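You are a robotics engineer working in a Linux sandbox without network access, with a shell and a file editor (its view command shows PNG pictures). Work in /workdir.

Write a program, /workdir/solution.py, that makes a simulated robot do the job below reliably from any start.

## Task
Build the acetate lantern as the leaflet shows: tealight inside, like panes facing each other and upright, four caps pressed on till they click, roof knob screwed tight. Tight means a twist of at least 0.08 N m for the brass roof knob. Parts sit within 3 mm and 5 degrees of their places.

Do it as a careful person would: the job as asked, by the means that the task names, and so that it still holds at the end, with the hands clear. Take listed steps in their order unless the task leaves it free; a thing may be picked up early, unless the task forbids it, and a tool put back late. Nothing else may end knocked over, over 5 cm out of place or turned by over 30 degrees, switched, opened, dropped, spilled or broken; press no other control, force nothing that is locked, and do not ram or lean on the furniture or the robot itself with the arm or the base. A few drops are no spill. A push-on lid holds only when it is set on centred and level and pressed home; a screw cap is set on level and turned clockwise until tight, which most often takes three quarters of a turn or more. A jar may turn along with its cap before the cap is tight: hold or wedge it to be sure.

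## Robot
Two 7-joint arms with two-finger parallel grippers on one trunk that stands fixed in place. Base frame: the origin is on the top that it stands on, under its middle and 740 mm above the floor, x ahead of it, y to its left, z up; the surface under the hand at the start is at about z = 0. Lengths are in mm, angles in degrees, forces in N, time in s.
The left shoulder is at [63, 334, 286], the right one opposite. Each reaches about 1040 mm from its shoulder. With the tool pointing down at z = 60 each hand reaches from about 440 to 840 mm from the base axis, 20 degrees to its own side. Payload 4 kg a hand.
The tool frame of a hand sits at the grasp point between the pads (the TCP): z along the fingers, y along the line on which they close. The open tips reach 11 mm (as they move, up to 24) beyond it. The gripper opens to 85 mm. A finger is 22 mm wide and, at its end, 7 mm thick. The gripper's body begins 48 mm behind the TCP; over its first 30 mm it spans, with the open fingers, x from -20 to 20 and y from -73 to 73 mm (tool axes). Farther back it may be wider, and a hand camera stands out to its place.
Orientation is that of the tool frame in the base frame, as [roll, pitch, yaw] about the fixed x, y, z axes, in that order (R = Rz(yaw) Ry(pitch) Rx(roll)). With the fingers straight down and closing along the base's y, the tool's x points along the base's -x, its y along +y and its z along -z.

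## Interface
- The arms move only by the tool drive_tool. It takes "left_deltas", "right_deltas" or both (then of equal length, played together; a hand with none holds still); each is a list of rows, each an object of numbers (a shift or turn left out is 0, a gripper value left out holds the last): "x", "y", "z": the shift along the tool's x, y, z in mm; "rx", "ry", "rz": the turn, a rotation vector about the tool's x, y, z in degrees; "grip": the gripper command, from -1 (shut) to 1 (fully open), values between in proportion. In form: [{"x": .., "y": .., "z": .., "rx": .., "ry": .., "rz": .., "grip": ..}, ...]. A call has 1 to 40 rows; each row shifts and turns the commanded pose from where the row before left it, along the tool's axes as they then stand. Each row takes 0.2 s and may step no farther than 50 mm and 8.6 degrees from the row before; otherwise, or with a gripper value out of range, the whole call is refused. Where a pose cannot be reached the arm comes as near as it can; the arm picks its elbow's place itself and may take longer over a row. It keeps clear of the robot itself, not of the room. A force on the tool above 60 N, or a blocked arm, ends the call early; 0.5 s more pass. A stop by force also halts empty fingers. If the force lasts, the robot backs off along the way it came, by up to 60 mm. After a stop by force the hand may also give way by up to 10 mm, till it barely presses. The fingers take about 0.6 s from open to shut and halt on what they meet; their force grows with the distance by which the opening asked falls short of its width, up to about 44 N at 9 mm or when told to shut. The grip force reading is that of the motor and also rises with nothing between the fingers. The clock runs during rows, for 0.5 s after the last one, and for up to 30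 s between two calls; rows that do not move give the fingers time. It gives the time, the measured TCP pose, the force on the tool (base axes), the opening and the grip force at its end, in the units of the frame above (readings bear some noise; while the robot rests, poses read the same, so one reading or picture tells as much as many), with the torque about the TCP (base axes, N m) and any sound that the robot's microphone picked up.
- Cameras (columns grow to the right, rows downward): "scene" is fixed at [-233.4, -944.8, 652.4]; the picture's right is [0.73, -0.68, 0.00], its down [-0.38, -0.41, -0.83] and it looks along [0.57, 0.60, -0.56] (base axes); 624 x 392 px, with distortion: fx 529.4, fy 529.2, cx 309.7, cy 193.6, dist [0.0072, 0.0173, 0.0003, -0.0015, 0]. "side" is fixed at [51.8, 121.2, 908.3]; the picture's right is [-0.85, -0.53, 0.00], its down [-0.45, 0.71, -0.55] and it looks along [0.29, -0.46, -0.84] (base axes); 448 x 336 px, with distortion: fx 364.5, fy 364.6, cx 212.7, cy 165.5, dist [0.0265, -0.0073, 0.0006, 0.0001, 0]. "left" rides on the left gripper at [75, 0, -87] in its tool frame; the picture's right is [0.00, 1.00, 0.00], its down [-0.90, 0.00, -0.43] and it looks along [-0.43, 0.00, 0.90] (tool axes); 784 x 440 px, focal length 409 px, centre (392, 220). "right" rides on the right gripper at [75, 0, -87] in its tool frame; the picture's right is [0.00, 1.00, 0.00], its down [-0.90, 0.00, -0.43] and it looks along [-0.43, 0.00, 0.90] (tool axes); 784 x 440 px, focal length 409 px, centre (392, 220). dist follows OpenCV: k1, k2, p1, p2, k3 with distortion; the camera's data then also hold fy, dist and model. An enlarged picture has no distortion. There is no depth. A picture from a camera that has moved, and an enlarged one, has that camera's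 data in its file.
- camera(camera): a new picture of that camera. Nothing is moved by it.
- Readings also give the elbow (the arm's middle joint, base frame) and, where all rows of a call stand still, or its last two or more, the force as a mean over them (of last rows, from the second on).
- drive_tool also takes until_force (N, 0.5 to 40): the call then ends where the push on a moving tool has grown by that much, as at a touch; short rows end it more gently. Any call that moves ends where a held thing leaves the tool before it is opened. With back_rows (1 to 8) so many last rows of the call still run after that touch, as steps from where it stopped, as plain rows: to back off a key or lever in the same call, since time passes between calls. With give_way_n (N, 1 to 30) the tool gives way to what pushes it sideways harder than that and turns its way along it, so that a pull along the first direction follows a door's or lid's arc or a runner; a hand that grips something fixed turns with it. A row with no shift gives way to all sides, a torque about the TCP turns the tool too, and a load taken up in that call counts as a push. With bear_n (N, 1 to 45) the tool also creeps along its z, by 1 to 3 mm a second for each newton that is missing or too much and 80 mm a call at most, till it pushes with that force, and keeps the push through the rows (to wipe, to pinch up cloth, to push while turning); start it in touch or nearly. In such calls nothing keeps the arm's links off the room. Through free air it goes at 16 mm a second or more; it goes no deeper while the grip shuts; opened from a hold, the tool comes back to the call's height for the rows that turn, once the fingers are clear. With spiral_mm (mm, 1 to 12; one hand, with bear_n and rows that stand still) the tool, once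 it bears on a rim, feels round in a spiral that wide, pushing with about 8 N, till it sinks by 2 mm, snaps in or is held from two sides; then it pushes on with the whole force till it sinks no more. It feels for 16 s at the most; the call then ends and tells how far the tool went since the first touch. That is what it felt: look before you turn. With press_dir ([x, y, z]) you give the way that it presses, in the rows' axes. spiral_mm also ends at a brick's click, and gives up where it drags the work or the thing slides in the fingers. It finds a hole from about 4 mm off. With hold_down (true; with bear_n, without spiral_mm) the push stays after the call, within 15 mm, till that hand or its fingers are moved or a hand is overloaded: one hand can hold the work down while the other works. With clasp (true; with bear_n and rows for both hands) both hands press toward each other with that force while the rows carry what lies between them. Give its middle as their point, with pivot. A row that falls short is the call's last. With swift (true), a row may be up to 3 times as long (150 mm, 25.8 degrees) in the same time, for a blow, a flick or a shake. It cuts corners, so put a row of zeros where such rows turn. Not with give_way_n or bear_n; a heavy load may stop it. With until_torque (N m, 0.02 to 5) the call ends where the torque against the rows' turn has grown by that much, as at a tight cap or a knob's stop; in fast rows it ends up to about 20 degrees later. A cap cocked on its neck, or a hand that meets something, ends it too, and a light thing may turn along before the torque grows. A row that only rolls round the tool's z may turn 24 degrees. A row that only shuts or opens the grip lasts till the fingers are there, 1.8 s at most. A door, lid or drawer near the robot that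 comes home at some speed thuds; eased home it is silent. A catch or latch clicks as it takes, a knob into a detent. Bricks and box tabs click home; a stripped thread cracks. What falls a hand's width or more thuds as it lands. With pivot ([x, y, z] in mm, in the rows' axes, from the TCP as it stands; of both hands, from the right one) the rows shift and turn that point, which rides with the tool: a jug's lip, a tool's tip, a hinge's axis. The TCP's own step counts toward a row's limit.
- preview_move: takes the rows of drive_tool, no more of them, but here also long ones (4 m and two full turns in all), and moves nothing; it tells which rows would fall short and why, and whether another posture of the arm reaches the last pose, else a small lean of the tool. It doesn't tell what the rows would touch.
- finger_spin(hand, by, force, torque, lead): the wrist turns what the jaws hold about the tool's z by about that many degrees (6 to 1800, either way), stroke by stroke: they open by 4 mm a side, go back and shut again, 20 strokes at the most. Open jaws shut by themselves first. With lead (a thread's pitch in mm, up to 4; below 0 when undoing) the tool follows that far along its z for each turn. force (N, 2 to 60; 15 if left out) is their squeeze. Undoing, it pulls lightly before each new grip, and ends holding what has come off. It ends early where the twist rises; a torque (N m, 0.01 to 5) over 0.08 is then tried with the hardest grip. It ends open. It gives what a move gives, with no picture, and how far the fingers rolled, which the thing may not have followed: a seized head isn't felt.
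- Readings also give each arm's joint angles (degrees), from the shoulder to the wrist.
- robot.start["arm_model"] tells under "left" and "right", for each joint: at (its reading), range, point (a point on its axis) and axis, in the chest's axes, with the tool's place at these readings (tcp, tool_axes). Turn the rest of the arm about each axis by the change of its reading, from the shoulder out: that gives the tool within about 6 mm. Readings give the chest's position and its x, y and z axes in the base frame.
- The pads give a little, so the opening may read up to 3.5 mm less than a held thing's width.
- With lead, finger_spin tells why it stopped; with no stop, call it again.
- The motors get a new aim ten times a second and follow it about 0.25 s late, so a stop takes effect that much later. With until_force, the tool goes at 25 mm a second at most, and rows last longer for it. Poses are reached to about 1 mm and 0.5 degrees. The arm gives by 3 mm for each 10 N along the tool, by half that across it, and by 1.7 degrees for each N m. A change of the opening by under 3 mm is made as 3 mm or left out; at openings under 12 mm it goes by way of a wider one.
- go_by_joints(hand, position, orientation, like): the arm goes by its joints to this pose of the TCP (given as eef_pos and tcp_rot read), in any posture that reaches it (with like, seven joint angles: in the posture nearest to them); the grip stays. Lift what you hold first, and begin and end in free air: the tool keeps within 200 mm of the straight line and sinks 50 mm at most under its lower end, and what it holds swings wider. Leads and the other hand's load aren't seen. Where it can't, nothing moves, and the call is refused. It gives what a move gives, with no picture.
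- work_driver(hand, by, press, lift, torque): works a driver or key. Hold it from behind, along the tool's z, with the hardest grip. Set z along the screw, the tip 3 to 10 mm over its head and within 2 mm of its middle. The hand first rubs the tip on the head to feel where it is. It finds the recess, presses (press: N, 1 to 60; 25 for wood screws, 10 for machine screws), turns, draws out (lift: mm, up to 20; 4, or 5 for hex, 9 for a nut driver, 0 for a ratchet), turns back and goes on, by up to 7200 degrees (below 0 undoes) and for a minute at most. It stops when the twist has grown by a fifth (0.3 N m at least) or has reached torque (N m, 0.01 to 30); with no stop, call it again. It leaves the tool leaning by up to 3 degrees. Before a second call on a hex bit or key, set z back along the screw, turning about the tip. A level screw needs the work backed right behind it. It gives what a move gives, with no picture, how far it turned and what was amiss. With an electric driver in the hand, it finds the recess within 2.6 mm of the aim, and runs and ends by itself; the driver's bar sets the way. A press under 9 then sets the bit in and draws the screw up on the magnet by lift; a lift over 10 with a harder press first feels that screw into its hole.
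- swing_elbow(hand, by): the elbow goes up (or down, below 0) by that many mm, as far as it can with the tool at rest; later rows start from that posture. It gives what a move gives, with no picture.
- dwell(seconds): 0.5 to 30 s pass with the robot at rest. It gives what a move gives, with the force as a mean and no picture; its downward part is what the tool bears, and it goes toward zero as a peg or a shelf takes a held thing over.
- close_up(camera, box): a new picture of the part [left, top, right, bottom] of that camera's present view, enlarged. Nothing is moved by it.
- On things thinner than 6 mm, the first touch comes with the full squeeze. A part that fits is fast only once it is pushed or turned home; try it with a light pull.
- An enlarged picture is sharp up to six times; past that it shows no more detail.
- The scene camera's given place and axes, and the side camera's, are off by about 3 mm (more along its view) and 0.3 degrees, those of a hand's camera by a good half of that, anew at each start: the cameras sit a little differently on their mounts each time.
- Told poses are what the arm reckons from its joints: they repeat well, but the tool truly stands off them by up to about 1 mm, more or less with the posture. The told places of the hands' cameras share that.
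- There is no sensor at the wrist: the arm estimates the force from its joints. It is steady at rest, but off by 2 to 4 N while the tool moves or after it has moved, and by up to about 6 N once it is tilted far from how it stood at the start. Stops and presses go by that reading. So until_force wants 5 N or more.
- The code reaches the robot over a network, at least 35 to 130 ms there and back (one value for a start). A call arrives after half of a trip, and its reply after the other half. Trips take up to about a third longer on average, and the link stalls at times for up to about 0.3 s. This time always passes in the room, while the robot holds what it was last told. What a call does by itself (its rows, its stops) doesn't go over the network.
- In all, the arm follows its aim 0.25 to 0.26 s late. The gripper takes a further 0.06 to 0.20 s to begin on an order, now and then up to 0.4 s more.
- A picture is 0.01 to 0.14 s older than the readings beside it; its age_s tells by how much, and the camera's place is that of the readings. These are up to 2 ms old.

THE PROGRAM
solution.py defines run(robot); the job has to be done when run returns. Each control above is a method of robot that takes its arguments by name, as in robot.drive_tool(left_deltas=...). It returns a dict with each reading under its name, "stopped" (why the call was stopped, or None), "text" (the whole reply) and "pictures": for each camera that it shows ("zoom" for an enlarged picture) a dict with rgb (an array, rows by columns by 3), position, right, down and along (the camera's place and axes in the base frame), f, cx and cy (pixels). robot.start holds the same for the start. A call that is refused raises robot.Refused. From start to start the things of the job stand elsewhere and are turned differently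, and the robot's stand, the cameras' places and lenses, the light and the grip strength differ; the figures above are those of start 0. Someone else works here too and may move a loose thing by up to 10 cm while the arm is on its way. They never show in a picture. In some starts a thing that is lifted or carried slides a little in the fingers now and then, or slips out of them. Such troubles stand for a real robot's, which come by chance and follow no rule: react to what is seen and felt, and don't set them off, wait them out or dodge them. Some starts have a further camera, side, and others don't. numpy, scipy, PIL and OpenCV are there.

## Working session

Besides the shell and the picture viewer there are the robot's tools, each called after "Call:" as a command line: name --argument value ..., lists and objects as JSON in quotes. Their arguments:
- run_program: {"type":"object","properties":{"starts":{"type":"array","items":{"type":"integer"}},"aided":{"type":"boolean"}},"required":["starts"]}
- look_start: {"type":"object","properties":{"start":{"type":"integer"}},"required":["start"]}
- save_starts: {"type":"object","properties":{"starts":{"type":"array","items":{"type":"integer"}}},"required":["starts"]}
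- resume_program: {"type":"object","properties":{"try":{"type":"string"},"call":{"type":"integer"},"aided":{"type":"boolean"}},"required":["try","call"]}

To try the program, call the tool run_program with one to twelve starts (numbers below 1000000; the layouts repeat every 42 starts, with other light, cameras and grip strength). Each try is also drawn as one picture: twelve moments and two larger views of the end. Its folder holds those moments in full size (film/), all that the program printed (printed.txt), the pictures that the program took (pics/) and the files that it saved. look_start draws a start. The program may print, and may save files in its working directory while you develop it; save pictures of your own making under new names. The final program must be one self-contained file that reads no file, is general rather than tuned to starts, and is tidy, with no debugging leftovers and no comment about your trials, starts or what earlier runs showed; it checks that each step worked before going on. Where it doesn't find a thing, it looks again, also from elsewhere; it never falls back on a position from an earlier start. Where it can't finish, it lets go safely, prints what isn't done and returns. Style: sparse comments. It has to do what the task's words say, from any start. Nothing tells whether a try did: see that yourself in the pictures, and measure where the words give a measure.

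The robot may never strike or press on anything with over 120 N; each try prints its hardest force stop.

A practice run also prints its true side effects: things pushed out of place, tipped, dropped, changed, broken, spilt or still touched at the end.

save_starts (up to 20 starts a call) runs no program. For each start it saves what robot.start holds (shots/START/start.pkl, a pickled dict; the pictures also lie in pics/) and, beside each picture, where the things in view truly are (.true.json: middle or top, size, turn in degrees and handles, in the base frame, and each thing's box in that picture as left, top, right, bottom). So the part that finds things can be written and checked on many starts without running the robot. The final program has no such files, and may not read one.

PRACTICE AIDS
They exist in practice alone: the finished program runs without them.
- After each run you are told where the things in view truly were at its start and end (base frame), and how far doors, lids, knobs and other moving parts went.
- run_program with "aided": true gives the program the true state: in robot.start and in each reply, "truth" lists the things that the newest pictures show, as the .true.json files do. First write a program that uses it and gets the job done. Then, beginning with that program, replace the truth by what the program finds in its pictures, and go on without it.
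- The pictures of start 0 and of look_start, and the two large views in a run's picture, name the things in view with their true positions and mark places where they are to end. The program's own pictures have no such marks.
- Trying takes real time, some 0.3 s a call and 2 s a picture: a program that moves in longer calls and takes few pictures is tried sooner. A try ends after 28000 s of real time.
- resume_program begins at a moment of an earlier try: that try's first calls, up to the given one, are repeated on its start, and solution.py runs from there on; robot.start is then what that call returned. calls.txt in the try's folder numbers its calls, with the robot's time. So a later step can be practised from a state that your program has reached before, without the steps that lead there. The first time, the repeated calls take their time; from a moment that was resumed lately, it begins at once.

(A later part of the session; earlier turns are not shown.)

View /tmp/m.png

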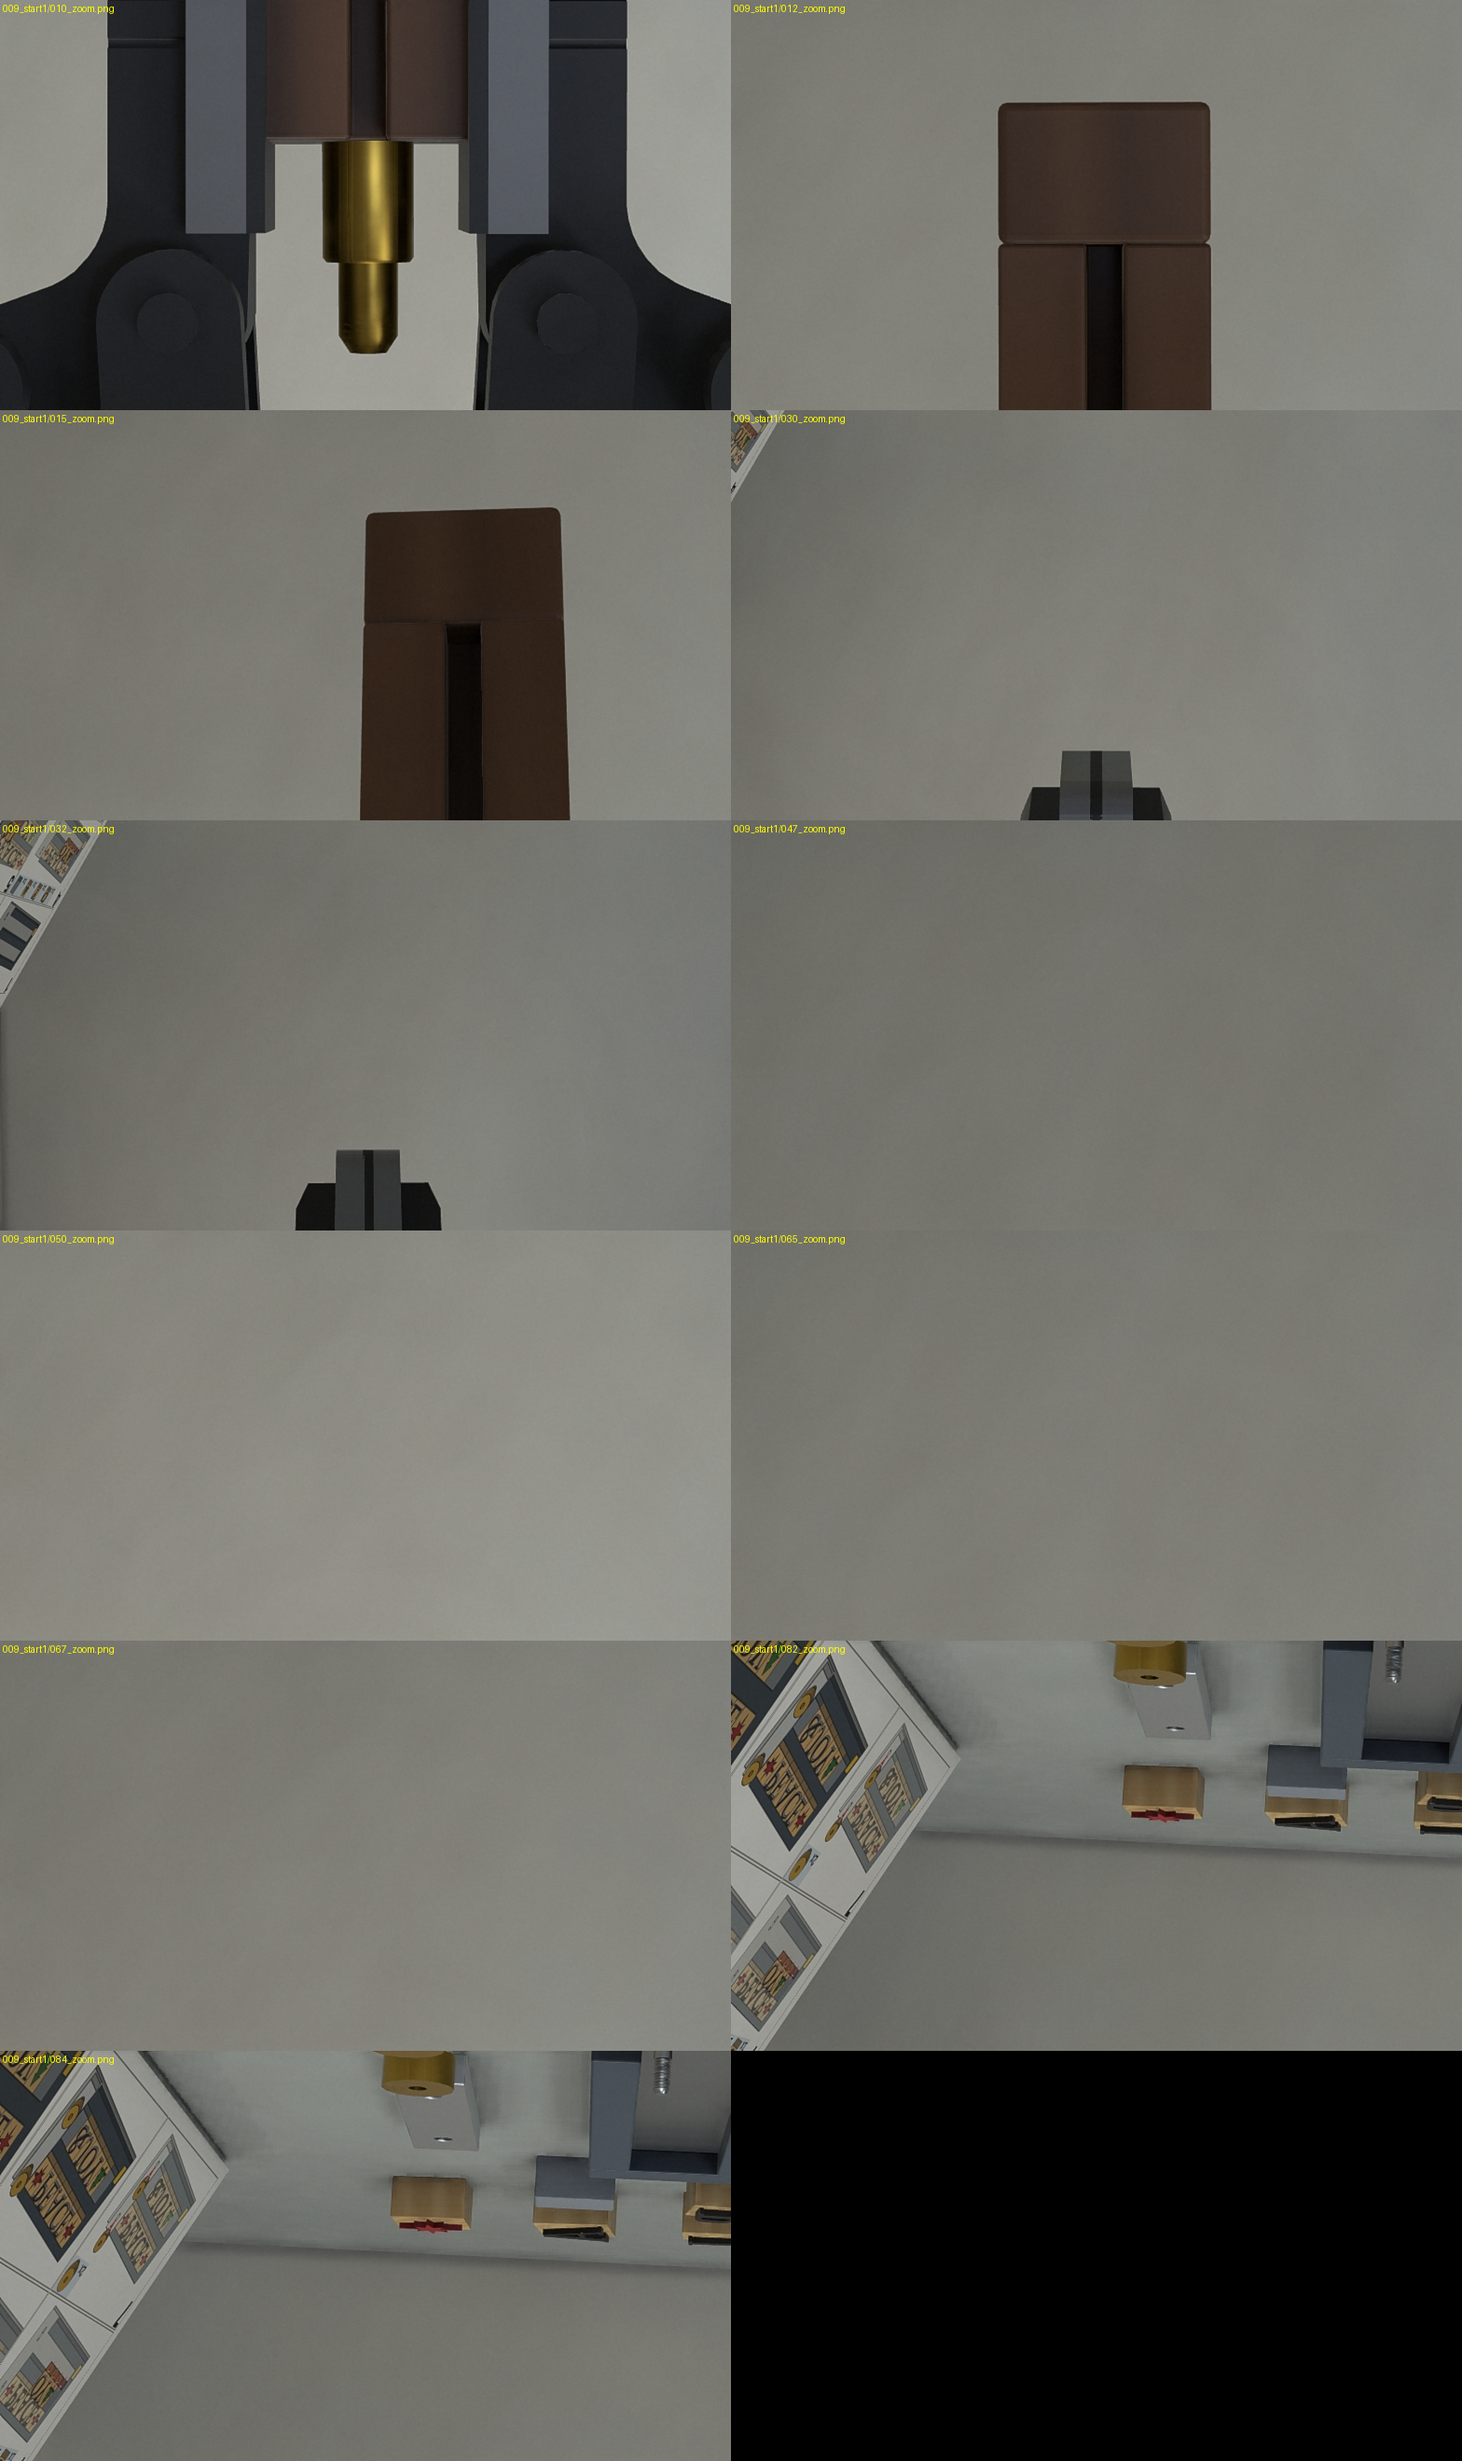

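```bash
cd /workdir; cat > dev/a_geom.py <<'E'
"""Builds the acetate lantern: tealight, posts, panes, top frame, caps, roof and knob.

Lengths are in mm and angles in degrees; poses are 4 x 4 matrices in the base frame.
"""
import itertools

import cv2
import numpy as np
from scipy.spatial.transform import Rotation

UP = np.array([0.0, 0.0, 1.0])


class Trouble(Exception):
    """A step went wrong; it may be tried again."""


# ---------------------------------------------------------------- geometry

def rigid(shift=(0, 0, 0), turn=(0, 0, 0)):
    pose = np.eye(4)
    pose[:3, :3] = Rotation.from_rotvec(turn, degrees=True).as_matrix()
    pose[:3, 3] = shift
    return pose


def upright(x, y, z=0.0, yaw=0.0):
    return rigid((x, y, z), (0, 0, yaw))


def tool_pose(point, yaw, lean=0.0):
    """Fingers down, the camera towards yaw; a positive lean lowers the camera's side."""
    return upright(*point, yaw) @ rigid(turn=(0, lean, 0)) @ rigid(turn=(180, 0, 0))


def shifted(pose, by):
    return rigid(by) @ pose


def inverse(pose):
    return np.linalg.inv(pose)


def carry(pose, points):
    return np.asarray(points, float) @ pose[:3, :3].T + pose[:3, 3]


def turn_of(pose):
    return Rotation.from_matrix(pose[:3, :3]).as_rotvec(degrees=True)


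def yaw_of(pose):
    return np.degrees(np.arctan2(pose[1, 0], pose[0, 0]))


def lean_of(pose):
    return -np.degrees(np.arcsin(pose[2, 0]))


def tilt_of(pose):
    return np.degrees(np.arccos(min(1.0, abs(pose[2, 2]))))


def wrap(angle, period=360.0):
    return (angle + period / 2) % period - period / 2


def norm(vector):
    return np.linalg.norm(vector, axis=-1)


def apart(a, b):
    """Level distance between two poses."""
    return norm(a[:2, 3] - b[:2, 3])


def between(a, b, step=45.0, turn=8.0):
    """Evenly spaced poses that lead from a to b."""
    rotation, shift = turn_of(inverse(a) @ b), b[:3, 3] - a[:3, 3]
    count = max(1, int(np.ceil(max(norm(shift) / step, norm(rotation) / turn))))
    return [shifted(a @ rigid(turn=rotation * i / count), shift * i / count) for i in range(1, count + 1)]
E
cat > dev/base1.py <<'E'
import time
np.set_printoptions(precision=2,suppress=True,linewidth=150)
CAMT=np.eye(4); CAMT[:3,:3]=np.array([[0,1,0],[-0.9023,0,-0.431],[-0.431,0,0.9023]]).T; CAMT[:3,3]=[75,0,-87]
class H:
    def __init__(s,robot,n): s.robot,s.n=robot,n; s.read(robot.start); s.cmd=s.pose
    def read(s,r):
        s.r=r; s.pose=np.eye(4); s.pose[:3,:3]=Rotation.from_euler('xyz',r[s.n+'_tcp_rot'],degrees=True).as_matrix(); s.pose[:3,3]=r[s.n+'_eef_pos']
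    def go(s,*T,w=None,step=45,**k):
        rows=[];a=s.cmd
        for t in T:
            for b in between(a,t,step):
                d=inverse(a)@b; rows.append(dict(zip(('x','y','z','rx','ry','rz'),map(float,[*d[:3,3],*turn_of(d)])))); a=b
        if w is not None: rows[0]['grip']=w/42.5-1
        for i in range(0,len(rows),40):
            s.read(s.robot.drive_tool(**{s.n+'_deltas':rows[i:i+40]},**k))
            if s.r['stopped']: break
        s.cmd=a
        if s.r['stopped'] or norm(s.pose[:3,3]-a[:3,3])>4:
            print('STOP',s.r['stopped'],s.pose[:3,3],a[:3,3]); s.cmd=s.pose
            if not k: raise Trouble
        return s.r
    def grip(s,w):
        s.read(s.robot.drive_tool(**{s.n+'_deltas':[{'grip':w/42.5-1}]})); print('width',s.r[s.n+'_width'],s.r[s.n+'_finger_force'])
    def joints(s,T,like=None):
        k={'like':like} if like else {}
        s.read(s.robot.go_by_joints(hand=s.n,position=T[:3,3].tolist(),orientation=Rotation.from_matrix(T[:3,:3]).as_euler('xyz',degrees=True).tolist(),**k)); s.cmd=T
    def zoom(s,z,c=(392,220)):
        w,h=392/z,220/z
        return s.robot.close_up(camera=s.n,box=[c[0]-w,c[1]-h,c[0]+w,c[1]+h])
def eye_pose(eye,target):
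    a=np.array(target,float)-eye;a/=norm(a); r=np.cross(UP,a);r/=norm(r)
    C=np.eye(4);C[:3,:3]=np.array([r,np.cross(a,r),a]).T;C[:3,3]=eye
    T=C@inverse(CAMT); T[:3,:3]=Rotation.from_matrix(T[:3,:3]).as_matrix(); return T
E
cat dev/a_geom.py dev/base1.py - > solution.py <<'E'
def run(robot):
    L,R=H(robot,'left'),H(robot,'right')
    R.joints(tool_pose([350,-350,300],180),[0,10,0,100,0,70,90])
    R.joints(eye_pose([330,-120,250],[330,100,250]))
    def show(name,xyz,yaw,open_,off,z):
        print(name)
        G=tool_pose(xyz,yaw); A=tool_pose([xyz[0],xyz[1],270],yaw)
        L.go(A,w=open_); L.go(G); L.grip(0)
        L.go(A,tool_pose([330,100,250+off],-90)); R.zoom(z)
        T=tool_pose([330,100,250],-90,-40)@rigid([0,0,-off])
        L.go(T); R.zoom(z)
        L.go(A,shifted(G,[0,0,1])); L.grip(open_); L.go(A)
    show('roof',[443,200,61],-62,50,28,3.2)
    show('knob',[334,242,30],-90,60,16,6)
    show('tea',[471,306,32],-90,60,15,6)
    G=tool_pose([292,-107,28],-90)
    R.joints(tool_pose([350,-450,300],180))
    L.go(shifted(G,[0,0,240]),w=40); L.go(G); L.grip(0); L.go(shifted(G,[0,0,240]),tool_pose([330,100,268],-90))
    R.joints(eye_pose([330,-120,250],[330,100,250])); R.zoom(6)
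    L.go(tool_pose([330,100,250],-90,-40)@rigid([0,0,-18])); R.zoom(6)
E
```

```text
(no output)
```

Call:
run_program --starts '[1]'

```text
start 1: the program ran to its end; ended at 83 s after 41 calls; force stops 0; side effects: lan cap3 is still touched; picture: runs/010_start1/film.png
truly, at the start (base frame, mm): lantern base middle [274.0, 7.0, 17.0], turned -85.0 degrees; lantern post middle [173.0, 156.0, 72.0], turned -80.0 degrees; lantern post middle [219.0, 164.0, 72.0], turned -80.0 degrees; lantern post middle [264.0, 172.0, 72.0], turned -80.0 degrees; lantern post middle [309.0, 180.0, 72.0], turned -80.0 degrees; battery tealight middle [471.0, 306.0, 18.0], turned 13.0 degrees; green lantern pane middle [353.0, -215.0, 55.0], turned -67.0 degrees; green lantern pane middle [264.0, -252.0, 55.0], turned -67.0 degrees; red lantern pane middle [309.0, -233.0, 55.0], turned -67.0 degrees; red lantern pane middle [397.0, -197.0, 55.0], turned -67.0 degrees; lantern top frame middle [443.0, -2.0, 5.0], turned -89.0 degrees; copper lantern roof middle [443.0, 200.0, 31.0], turned 118.0 degrees; gold post cap middle [506.0, -191.0, 9.0], turned 129.0 degrees; gold post cap middle [405.0, -367.0, 9.0], turned -121.0 degrees; gold post cap middle [322.0, -391.0, 9.0], turned -39.0 degrees; gold post cap middle [292.0, -107.0, 9.0], turned 132.0 degrees
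truly, at the end (base frame, mm): lantern base middle [274.0, 7.0, 17.0], turned -85.0 degrees; lantern post middle [173.0, 156.0, 72.0], turned -80.0 degrees; lantern post middle [219.0, 164.0, 72.0], turned -80.0 degrees; lantern post middle [264.0, 172.0, 72.0], turned -80.0 degrees; lantern post middle [309.0, 180.0, 72.0], turned -80.0 degrees; battery tealight middle [471.0, 306.0, 18.0], turned 11.0 degrees; green lantern pane middle [353.0, -215.0, 55.0], turned -67.0 degrees; green lantern pane middle [264.0, -252.0, 55.0], turned -67.0 degrees; red lantern pane middle [309.0, -233.0, 55.0], turned -67.0 degrees; red lantern pane middle [397.0, -197.0, 55.0], turned -67.0 degrees; lantern top frame middle [443.0, -2.0, 5.0], turned -89.0 degrees; copper lantern roof middle [443.0, 200.0, 31.0], turned 118.0 degrees; gold post cap middle [506.0, -191.0, 9.0], turned 129.0 degrees; gold post cap middle [405.0, -367.0, 9.0], turned -121.0 degrees; gold post cap middle [322.0, -391.0, 9.0], turned -39.0 degrees; gold post cap middle [329.0, 99.0, 250.0], turned 139.0 degrees
roof
width 20.0 42.0
width 50.0 0.1
knob
width 25.2 42.4
width 60.0 0.1
tea
width 36.8 41.9
width 60.4 0.0
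width 16.8 41.8
```

```bash
cd /workdir; python3 - <<'E'
from PIL import Image
import glob
fs=sorted(glob.glob('runs/010_start1/pics/*zoom.png')); print(fs)
W=Image.new('RGB',(480*4,440*2))
for i,f in enumerate(fs): W.paste(Image.open(f).crop((152,0,632,440)).rotate(180),(480*(i//2),440*(i%2)))
W.save('/tmp/m.png')
E
```

```text
['runs/010_start1/pics/009_zoom.png', 'runs/010_start1/pics/012_zoom.png', 'runs/010_start1/pics/022_zoom.png', 'runs/010_start1/pics/024_zoom.png', 'runs/010_start1/pics/034_zoom.png', 'runs/010_start1/pics/037_zoom.png', 'runs/010_start1/pics/051_zoom.png', 'runs/010_start1/pics/053_zoom.png']
```

View /tmp/m.png

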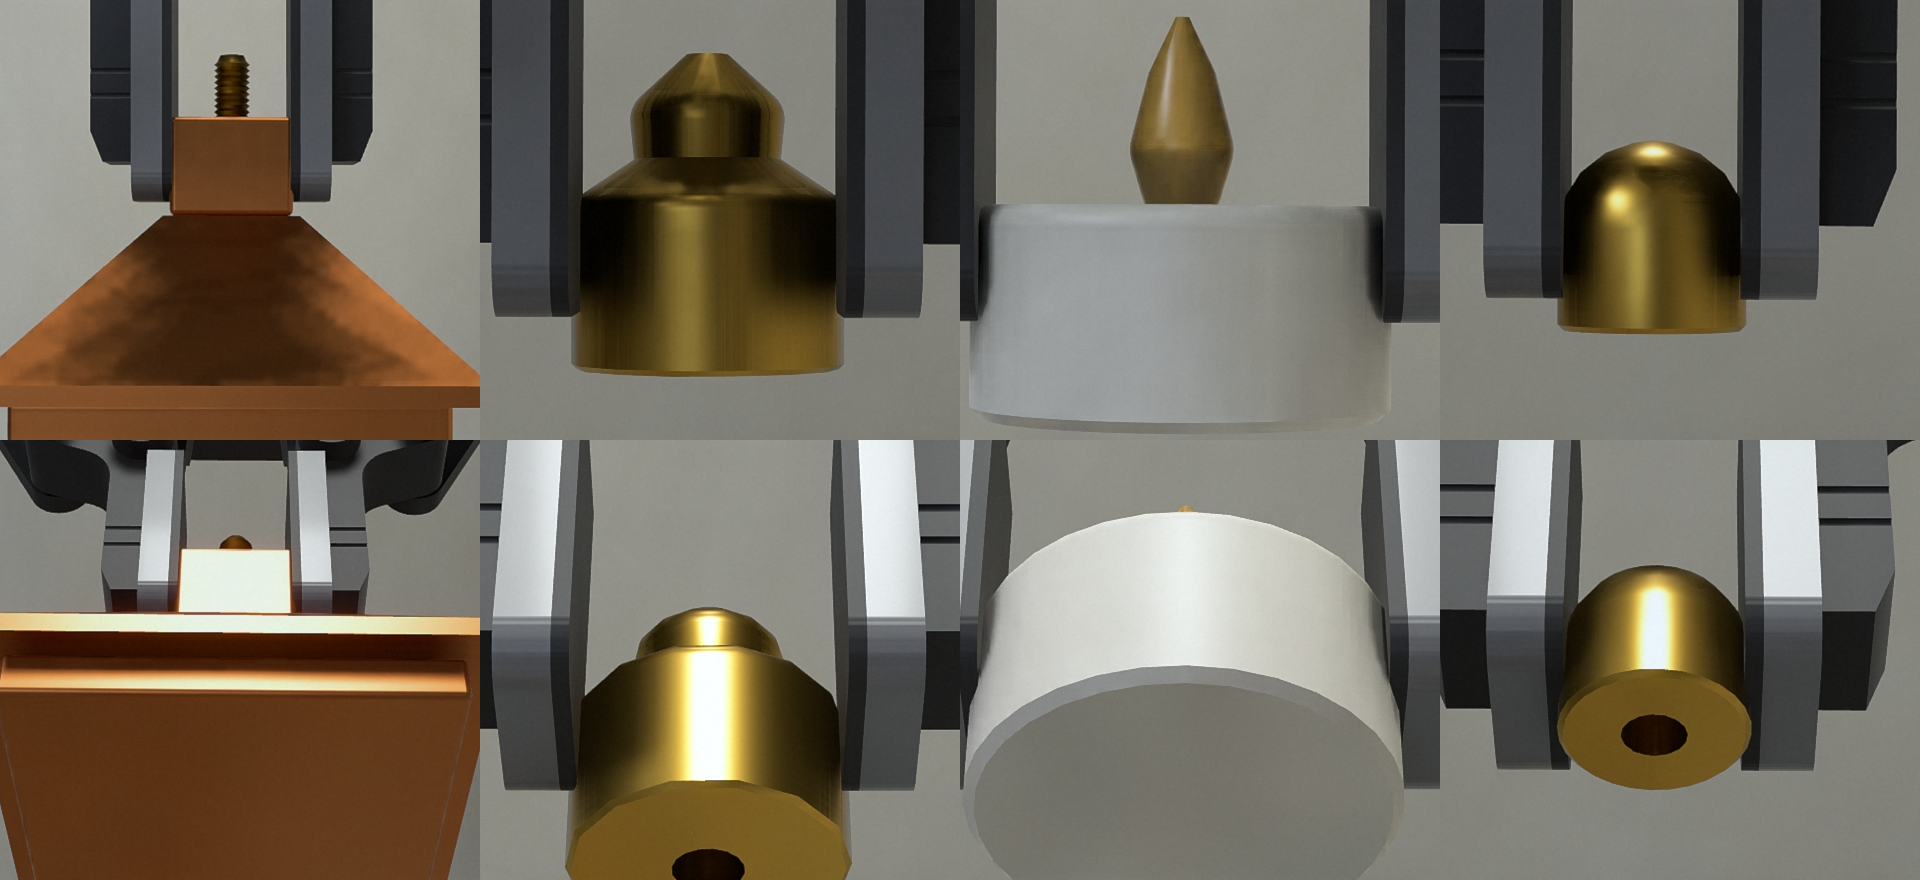

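```bash
cd /workdir; cat > dev/t0.py <<'E'
exec(open('dev/a_geom.py').read())
import pickle
np.set_printoptions(precision=2,suppress=True,linewidth=150)
out=[]
for s in range(44):
    d=pickle.load(open(f'shots/{s}/start.pkl','rb'))
    for h in('left','right'):
        p=d['pictures'][h]; C=np.eye(4); C[:3,:3]=np.array([p['right'],p['down'],p['along']]).T; C[:3,3]=p['position']
        T=np.eye(4); T[:3,:3]=Rotation.from_euler('xyz',d[h+'_tcp_rot'],degrees=True).as_matrix(); T[:3,3]=d[h+'_eef_pos']
        M=inverse(T)@C
        out.append([*M[:3,3],*Rotation.from_matrix(M[:3,:3]).as_euler('xyz',degrees=True),p['f'],p['cx'],p['cy'],*p['rgb'].shape[:2],d[h+'_width'],'dist' in p])
out=np.array(out,float); print(out.mean(0),out.std(0),out.min(0),out.max(0),sep='\n')
from PIL import Image
W=Image.new('RGB',(392*5,220*9))
for s in range(44): W.paste(Image.open(f'shots/{s}/pics/000_right.png').resize((392,220),Image.LANCZOS),(392*(s%5),220*(s//5)))
W.resize((1568,1584),Image.LANCZOS).save('/tmp/m.png')
E
python3 dev/t0.py
```

```text
[ 75.04  -0.01 -86.75 -25.49  -0.01  90.01 409.2  392.   220.   440.   784.    85.2    0.  ]
[0.63 0.57 0.34 0.06 0.05 0.07 0.   0.   0.   0.   0.   0.09 0.  ]
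[ 73.9   -1.05 -87.3  -25.66  -0.13  89.87 409.2  392.   220.   440.   784.    85.     0.  ]
[ 76.2    1.23 -86.1  -25.37   0.13  90.15 409.2  392.   220.   440.   784.    85.3    0.  ]
```

View /tmp/m.png

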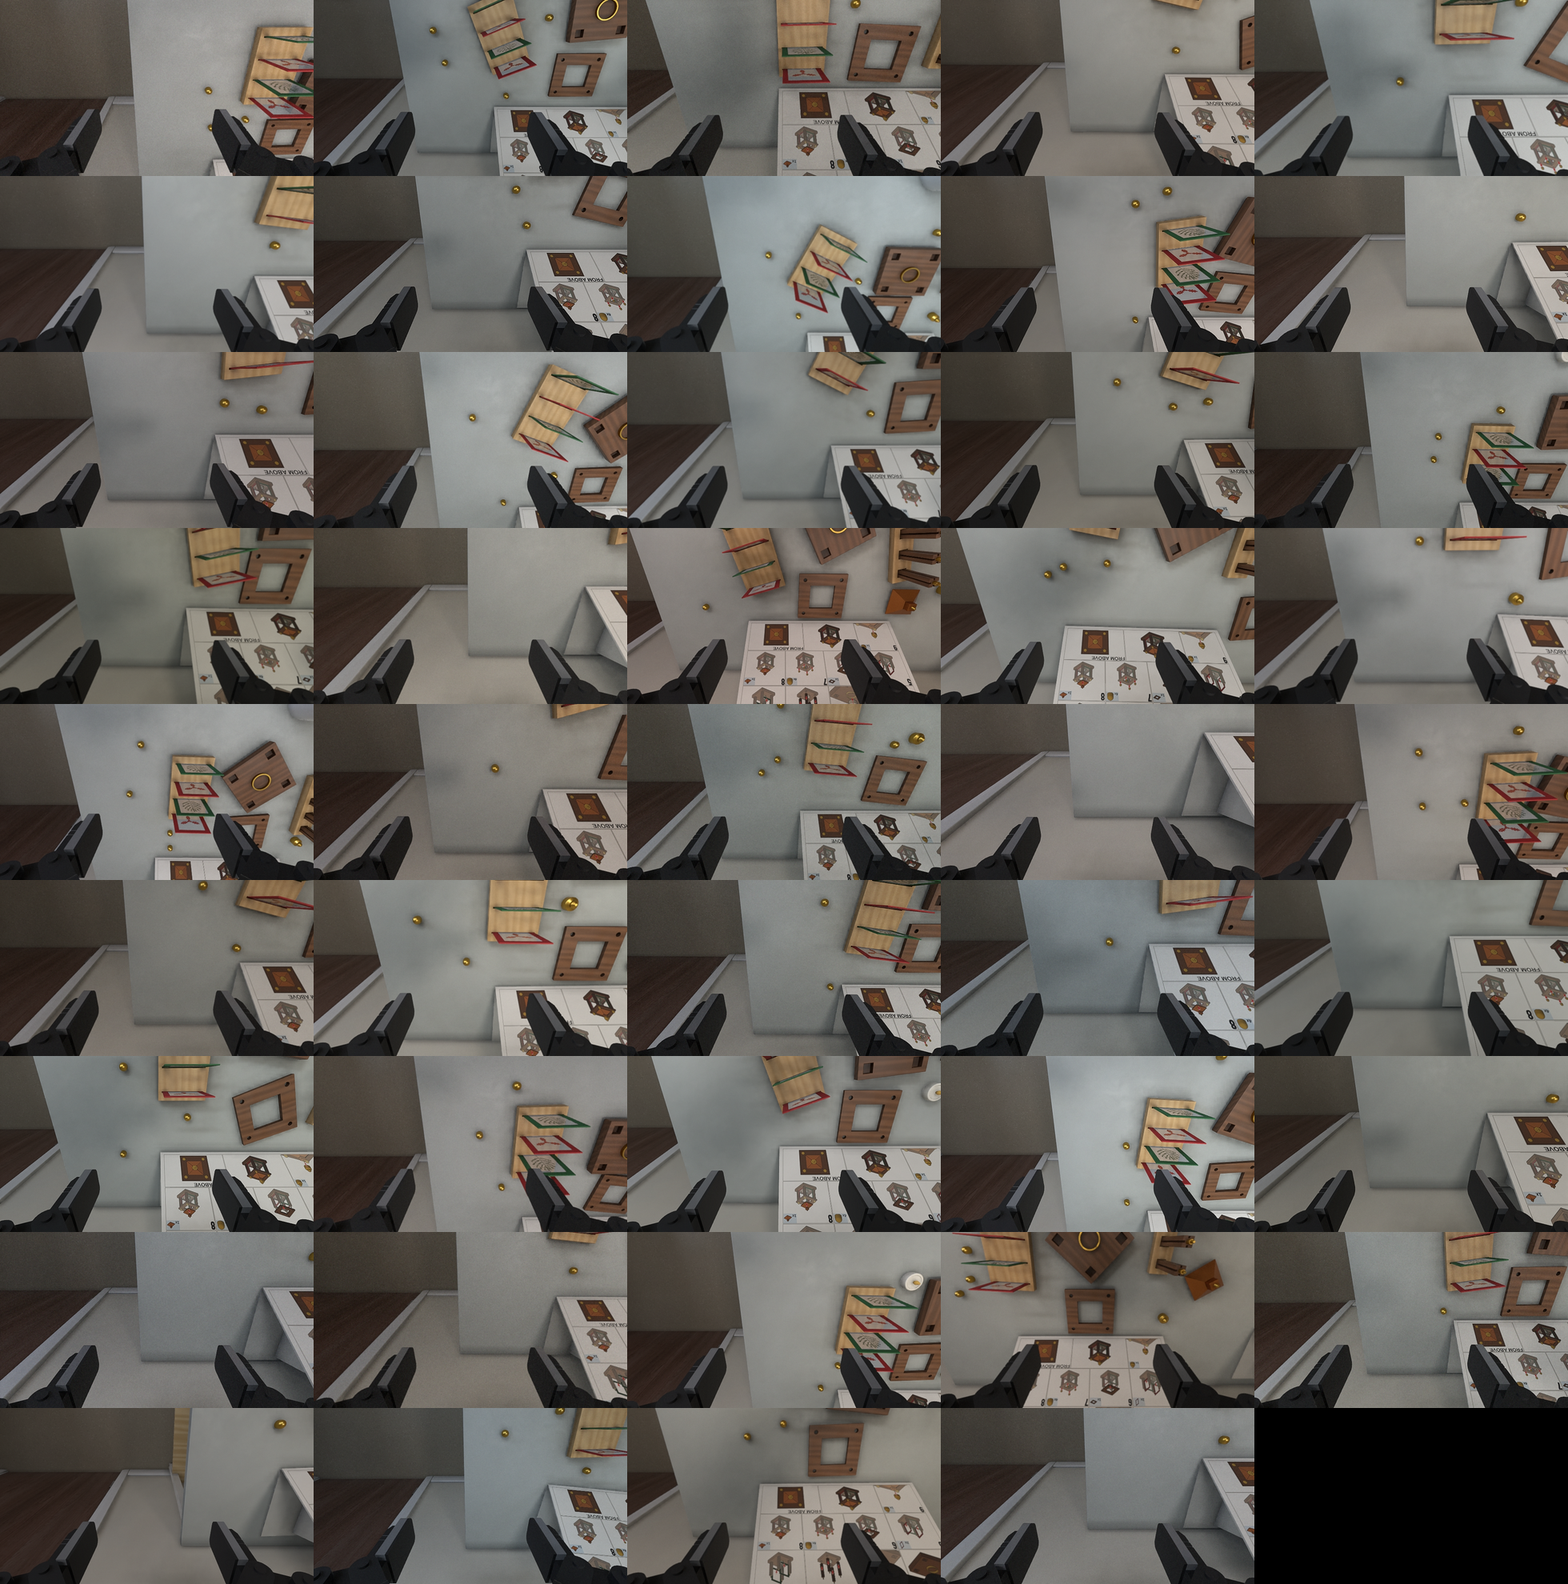

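```bash
cd /workdir; cat >> dev/t0.py <<'E'
from scipy.ndimage import map_coordinates
rows=[]
for s in range(44):
    d=pickle.load(open(f'shots/{s}/start.pkl','rb'))
    for h in('left','right'):
        g=d['pictures'][h]['rgb'].astype(float).mean(2)
        def edge(prof):
            k=np.abs(np.gradient(prof)); i=np.argmax(k[1:-1])+1; return i+0.5*(k[i-1]-k[i+1])/(k[i-1]-2*k[i]+k[i+1])
        rows.append([edge(g[265:288,228:240].mean(1))+265, edge(g[305:312,240:268].mean(0))+240, edge(g[305:312,515:545].mean(0))+515])
rows=np.array(rows); print(np.c_[rows,out[:,:3]][:24]); print(np.corrcoef(np.c_[rows,out[:,:3]].T))
E
python3 dev/t0.py | tail -32; cat runs/010_start1/pics/009_zoom.json
```

```text
[ 73.9   -1.05 -87.3  -25.66  -0.13  89.87 409.2  392.   220.   440.   784.    85.     0.  ]
[ 76.2    1.23 -86.1  -25.37   0.13  90.15 409.2  392.   220.   440.   784.    85.3    0.  ]
[[278.04 249.86 539.04  75.3    0.83 -87.2 ]
 [272.03 252.85 530.19  74.1   -0.5  -86.3 ]
 [276.6  249.31 528.7   74.7   -0.3  -87.  ]
 [279.19 251.14 535.64  76.1   -0.1  -86.8 ]
 [276.89 262.73 537.12  75.8   -0.1  -87.  ]
 [283.   246.07 522.07  74.     1.05 -86.4 ]
 [280.46 248.52 536.46  74.5    0.3  -87.1 ]
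 [279.42 251.69 536.65  75.45  -1.05 -86.33]
 [279.78 249.22 530.01  75.05  -0.78 -87.23]
 [266.77 239.91 537.27  75.7    0.8  -86.3 ]
 [273.98 251.72 531.7   74.4   -0.07 -87.2 ]
 [280.71 251.01 535.39  75.85  -0.15 -86.73]
 [278.92 241.39 527.65  74.5   -0.37 -86.9 ]
 [275.76 258.69 535.99  75.65   0.   -86.73]
 [279.27 247.99 524.69  75.2   -0.57 -86.8 ]
 [276.75 249.93 536.3   75.15   1.23 -86.17]
 [280.17 250.09 535.7   74.35  -0.6  -86.93]
 [278.94 242.   527.43  76.2    0.3  -86.5 ]
 [284.32 252.03 527.78  74.5   -0.3  -87.  ]
 [278.64 254.02 531.23  75.7   -0.4  -86.4 ]
 [279.92 244.69 514.9   75.3    0.6  -86.9 ]
 [277.81 249.6  526.1   74.35  -0.8  -86.33]
 [281.26 249.46 533.12  74.6   -0.05 -86.8 ]
 [283.52 254.85 536.96  76.2   -0.05 -86.3 ]]
[[ 1.   -0.15  0.07  0.05  0.04  0.02]
 [-0.15  1.   -0.03 -0.03 -0.03 -0.05]
 [ 0.07 -0.03  1.    0.23 -0.02 -0.09]
 [ 0.05 -0.03  0.23  1.    0.07  0.07]
 [ 0.04 -0.03 -0.02  0.07  1.   -0.16]
 [ 0.02 -0.05 -0.09  0.07 -0.16  1.  ]]
{"position": [329.5, -120.1, 249.3], "right": [-1.0, -0.0007, -0.0012], "down": [-0.0012, -0.0024, 1.0], "along": [-0.0007, 1.0, 0.0024], "f": 1308.4, "cx": 392.0, "cy": 220.0, "age_s": 0.095}
```

```bash
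cd /workdir; cat > dev/t1.py <<'E'
exec(open('dev/a_geom.py').read())
import pickle
np.set_printoptions(precision=0,suppress=True,linewidth=150)
def ray(s,u,v):
    p=pickle.load(open(f'shots/{s}/start.pkl','rb'))['pictures']['scene']
    u-=624*(s%3); v-=392*(s//3)
    return p['position'],p['along']+p['right']*(u-p['cx'])/p['f']+p['down']*(v-p['cy'])/p['f']
def hit(s,u,v,ax,val):
    o,r=ray(s,u,v); return o+r*(val-o[ax])/r[ax]
for s,u,v in [(2,1465,292),(2,1255,185),(3,378,685),(3,505,400),(4,822,645),(4,650,410),(6,180,1060),(6,5,880),(7,975,1130),(7,1135,900),(7,1165,820)]:
    print(s,'pole',hit(s,u,v,1,0))
for s,u,v in [(2,1495,275),(2,1405,312),(3,335,665),(3,430,715),(6,210,1045),(6,128,1105),(6,190,1120)]: print(s,'clamp z=70',hit(s,u,v,2,70))
print('leaflet foot',hit(1,1005,300,2,0),hit(8,1470,1000,2,0),hit(8,1628,925,2,0),hit(6,400,976,2,0),hit(6,278,905,2,0))
print('top',hit(8,1397,877,1,hit(8,1470,1000,2,0)[1]),hit(6,312,822,1,hit(6,278,905,2,0)[1]))
E
python3 dev/t1.py
cat > dev/d_arm.py <<'E'


# ---------------------------------------------------------------- arms

class Arm:
    """One arm: its reach, its commanded pose, its moves and its camera."""

    def __init__(self, robot, name):
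        self.robot, self.name = robot, name
        model = robot.start["arm_model"][name]
        points = np.array(model["point"]) + robot.start["chest position"]
        self.shoulder = np.array([*points[0][:2], points[1][2]])
        self.upper, self.fore = norm(points[3] - points[1]), norm(points[5] - points[3])
        self.reach_of_hand = norm(np.array(model["tcp"]) - model["point"][5])
        self.sense = -np.sign(model["axis"][0][2])
        self.outward = np.sign(self.shoulder[1])
        self.read(robot.start)
        self.aim = self.pose
        self.mount = MOUNT
        self.parked = False

    def read(self, reply):
        self.reply = reply
        self.pose = rigid(reply[self.name + "_eef_pos"])
        self.pose[:3, :3] = Rotation.from_euler("xyz", reply[self.name + "_tcp_rot"], degrees=True).as_matrix()
        self.width = reply[self.name + "_width"]
        self.force = np.array(reply[self.name + "_ft_force"])
        return reply

    def posture(self, pose):
        """Joint angles with the elbow straight up, or None beyond the arm's length."""
        wrist = pose[:3, 3] - self.reach_of_hand * pose[:3, 2] - self.shoulder
        span = norm(wrist)
        if not self.upper - self.fore < span < self.upper + self.fore:
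            return None
        elbow = np.arccos((span ** 2 - self.upper ** 2 - self.fore ** 2) / (2 * self.upper * self.fore))
        pitch = np.arccos(wrist[2] / span) - np.arcsin(self.fore * np.sin(elbow) / span)
        heading = np.arctan2(wrist[1], wrist[0])
        m = Rotation.from_euler("ZY", [heading, pitch + elbow]).as_matrix().T @ pose[:3, :3]
        return np.degrees([-heading, pitch, 0, elbow, -np.arctan2(m[1, 2], m[0, 2]),
                           np.arccos(np.clip(m[2, 2], -1, 1)), np.arctan2(-m[2, 1], m[2, 0])])

    def slack(self, pose):
        """Degrees left to the nearest end of a joint's comfortable range; below 0 if out of reach."""
        q = self.posture(pose)
        if q is None:
            return -90.0
        return min(142 - q[3], q[3] - 24, 110 - q[5], q[5] - 14, 152 - abs(q[6]), 135 - abs(q[0]))

    def around(self, heading, radius, height, lean=0.0):
        angle = np.radians(heading)
        return tool_pose((*(self.shoulder[:2] + radius * np.array([np.cos(angle), np.sin(angle)])), height),
                         heading, lean)

    def rows(self, poses, opening=None):
        rows, before = [], self.aim
        for pose in poses:
            step = inverse(before) @ pose
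            rows.append(dict(zip(("x", "y", "z", "rx", "ry", "rz"), map(float, [*step[:3, 3], *turn_of(step)]))))
            before = pose
        if opening is not None:
            rows[0]["grip"] = float(np.clip(opening / 42.5 - 1, -1, 1))
        return rows

    def drive(self, poses, opening=None, **options):
        """Plays the poses as rows; tells why it stopped, or None."""
        self.parked = False
        for first in range(0, len(poses), 40):
            batch = poses[first:first + 40]
            reply = self.read(self.robot.drive_tool(**{self.name + "_deltas": self.rows(batch, opening)}, **options))
            stopped = reply["stopped"]
            if stopped and "row's line" in stopped:
                way = batch[-1][:3, 3] - self.aim[:3, 3]
                way /= norm(way) + 1e-9
                self.aim = shifted(batch[-1], way * (way @ (self.pose[:3, 3] - batch[-1][:3, 3])))
            elif stopped or "bear_n" in options:
                self.aim = self.pose
            elif norm(self.pose[:3, 3] - batch[-1][:3, 3]) > 6:
                self.aim, stopped = self.pose, "the arm fell short"
            else:
                self.aim = batch[-1]
            if stopped:
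                return stopped
        return None

    def follow(self, poses, opening=None):
        stopped = self.drive(poses, opening)
        if stopped:
            raise Trouble(f"the {self.name} arm stopped: {stopped}")

    def move(self, pose, opening=None, step=45.0):
        self.follow(between(self.aim, pose, step), opening)

    def feel(self, pose, force, step=5.0):
        """Moves until it touches something; tells whether it did."""
        return self.drive(between(self.aim, pose, step), until_force=force) is not None

    def grip(self, opening):
        self.drive([self.aim], opening)
        return self.width

    def jump(self, pose):
        """Goes to a pose by the joints and so takes up the elbow-up posture."""
        like = self.posture(pose) * [self.sense, 1, 1, 1, self.sense, 1, self.sense]
        angles = Rotation.from_matrix(pose[:3, :3]).as_euler("xyz", degrees=True)
        reply = self.read(self.robot.go_by_joints(hand=self.name, position=pose[:3, 3].tolist(),
                                                  orientation=angles.tolist(), like=like.tolist()))
        self.aim = self.pose if reply["stopped"] else pose

    def arc(self, start, end):
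        """Poses that swing round the shoulder from start to end without passing the wrist's stop."""
        def polar(pose):
            offset = pose[:2, 3] - self.shoulder[:2]
            heading = np.degrees(np.arctan2(offset[1], offset[0]))
            roll = (self.posture(pose) if self.posture(pose) is not None else np.zeros(7))[6]
            twist = wrap(heading - yaw_of(pose) - roll) + roll
            return np.array([heading, norm(offset), pose[2, 3], twist, lean_of(pose)])

        def place(heading, radius, height, twist, lean):
            return tool_pose(self.around(heading, radius, height)[:3, 3], heading - twist, lean)

        a, b = polar(start), polar(end)
        for count in range(1, 99):
            poses = [start] + [place(*(a + (b - a) * i / count)) for i in range(1, count)] + [end]
            if abs(b[3] - a[3]) < 30 * count and all(len(between(p, q)) == 1 for p, q in zip(poses, poses[1:])):
                return poses[1:]
        raise Trouble("no way round the shoulder")
E
cat dev/a_geom.py - dev/d_arm.py <<'E' > solution.py
MOUNT = rigid((75.0, 0.0, -86.75)) @ rigid(turn=(0, 0, 90)) @ rigid(turn=(-25.5, 0, 0))
E
cat >> solution.py <<'E'
import pickle,time
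def run(robot):
    t0=time.time()
    arms={n:Arm(robot,n) for n in('left','right')}
    L,R=arms['left'],arms['right']; out=[]
    def snap(a):
        p=robot.camera(camera=a.name)['pictures'][a.name]; out.append(dict(hand=a.name,tool=a.pose,width=a.width,pic=p,joints=a.reply[a.name+'_joint angles'],nom=a.posture(a.pose)))
    for a in (L,R): a.move(shifted(a.aim,[0,0,380-a.aim[2,3]]))
    R.jump(R.around(-60,325,410,-22)); snap(R)
    L.jump(L.around(-60,325,410,-22)); snap(L)
    L.follow(L.arc(L.aim,L.around(0,325,410,-22))); snap(L)
    L.follow(L.arc(L.aim,L.around(60,325,410,-22))); snap(L)
    for az in(0,60):
        R.follow(R.arc(R.aim,R.around(az,325,410,-22))); snap(R)
    pickle.dump(out,open('survey.pkl','wb'))
    print('real',t0%10000,time.time()%10000)
E
```

```text
2 pole [12.  0. 92.]
2 pole [-112.    0.  517.]
3 pole [-15.   0. 125.]
3 pole [-115.    0.  588.]
4 pole [-11.   0. 133.]
4 pole [-160.    0.  737.]
6 pole [ 11.  -0. 129.]
6 pole [-74.   0. 554.]
7 pole [-18.  -0. 123.]
7 pole [-154.    0.  720.]
7 pole [-156.    0.  804.]
2 clamp z=70 [75. 15. 70.]
2 clamp z=70 [-101.   25.   70.]
3 clamp z=70 [ 99. -30.  70.]
3 clamp z=70 [-90. -49.  70.]
6 clamp z=70 [85. 24. 70.]
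6 clamp z=70 [-96.  32.  70.]
6 clamp z=70 [-38. -73.  70.]
leaflet foot [ 540. -212.    0.] [ 499. -212.    0.] [ 392. -625.    0.] [ 561. -125.    0.] [559. 311.   0.]
top [ 665. -212.  249.] [710. 311. 205.]
```

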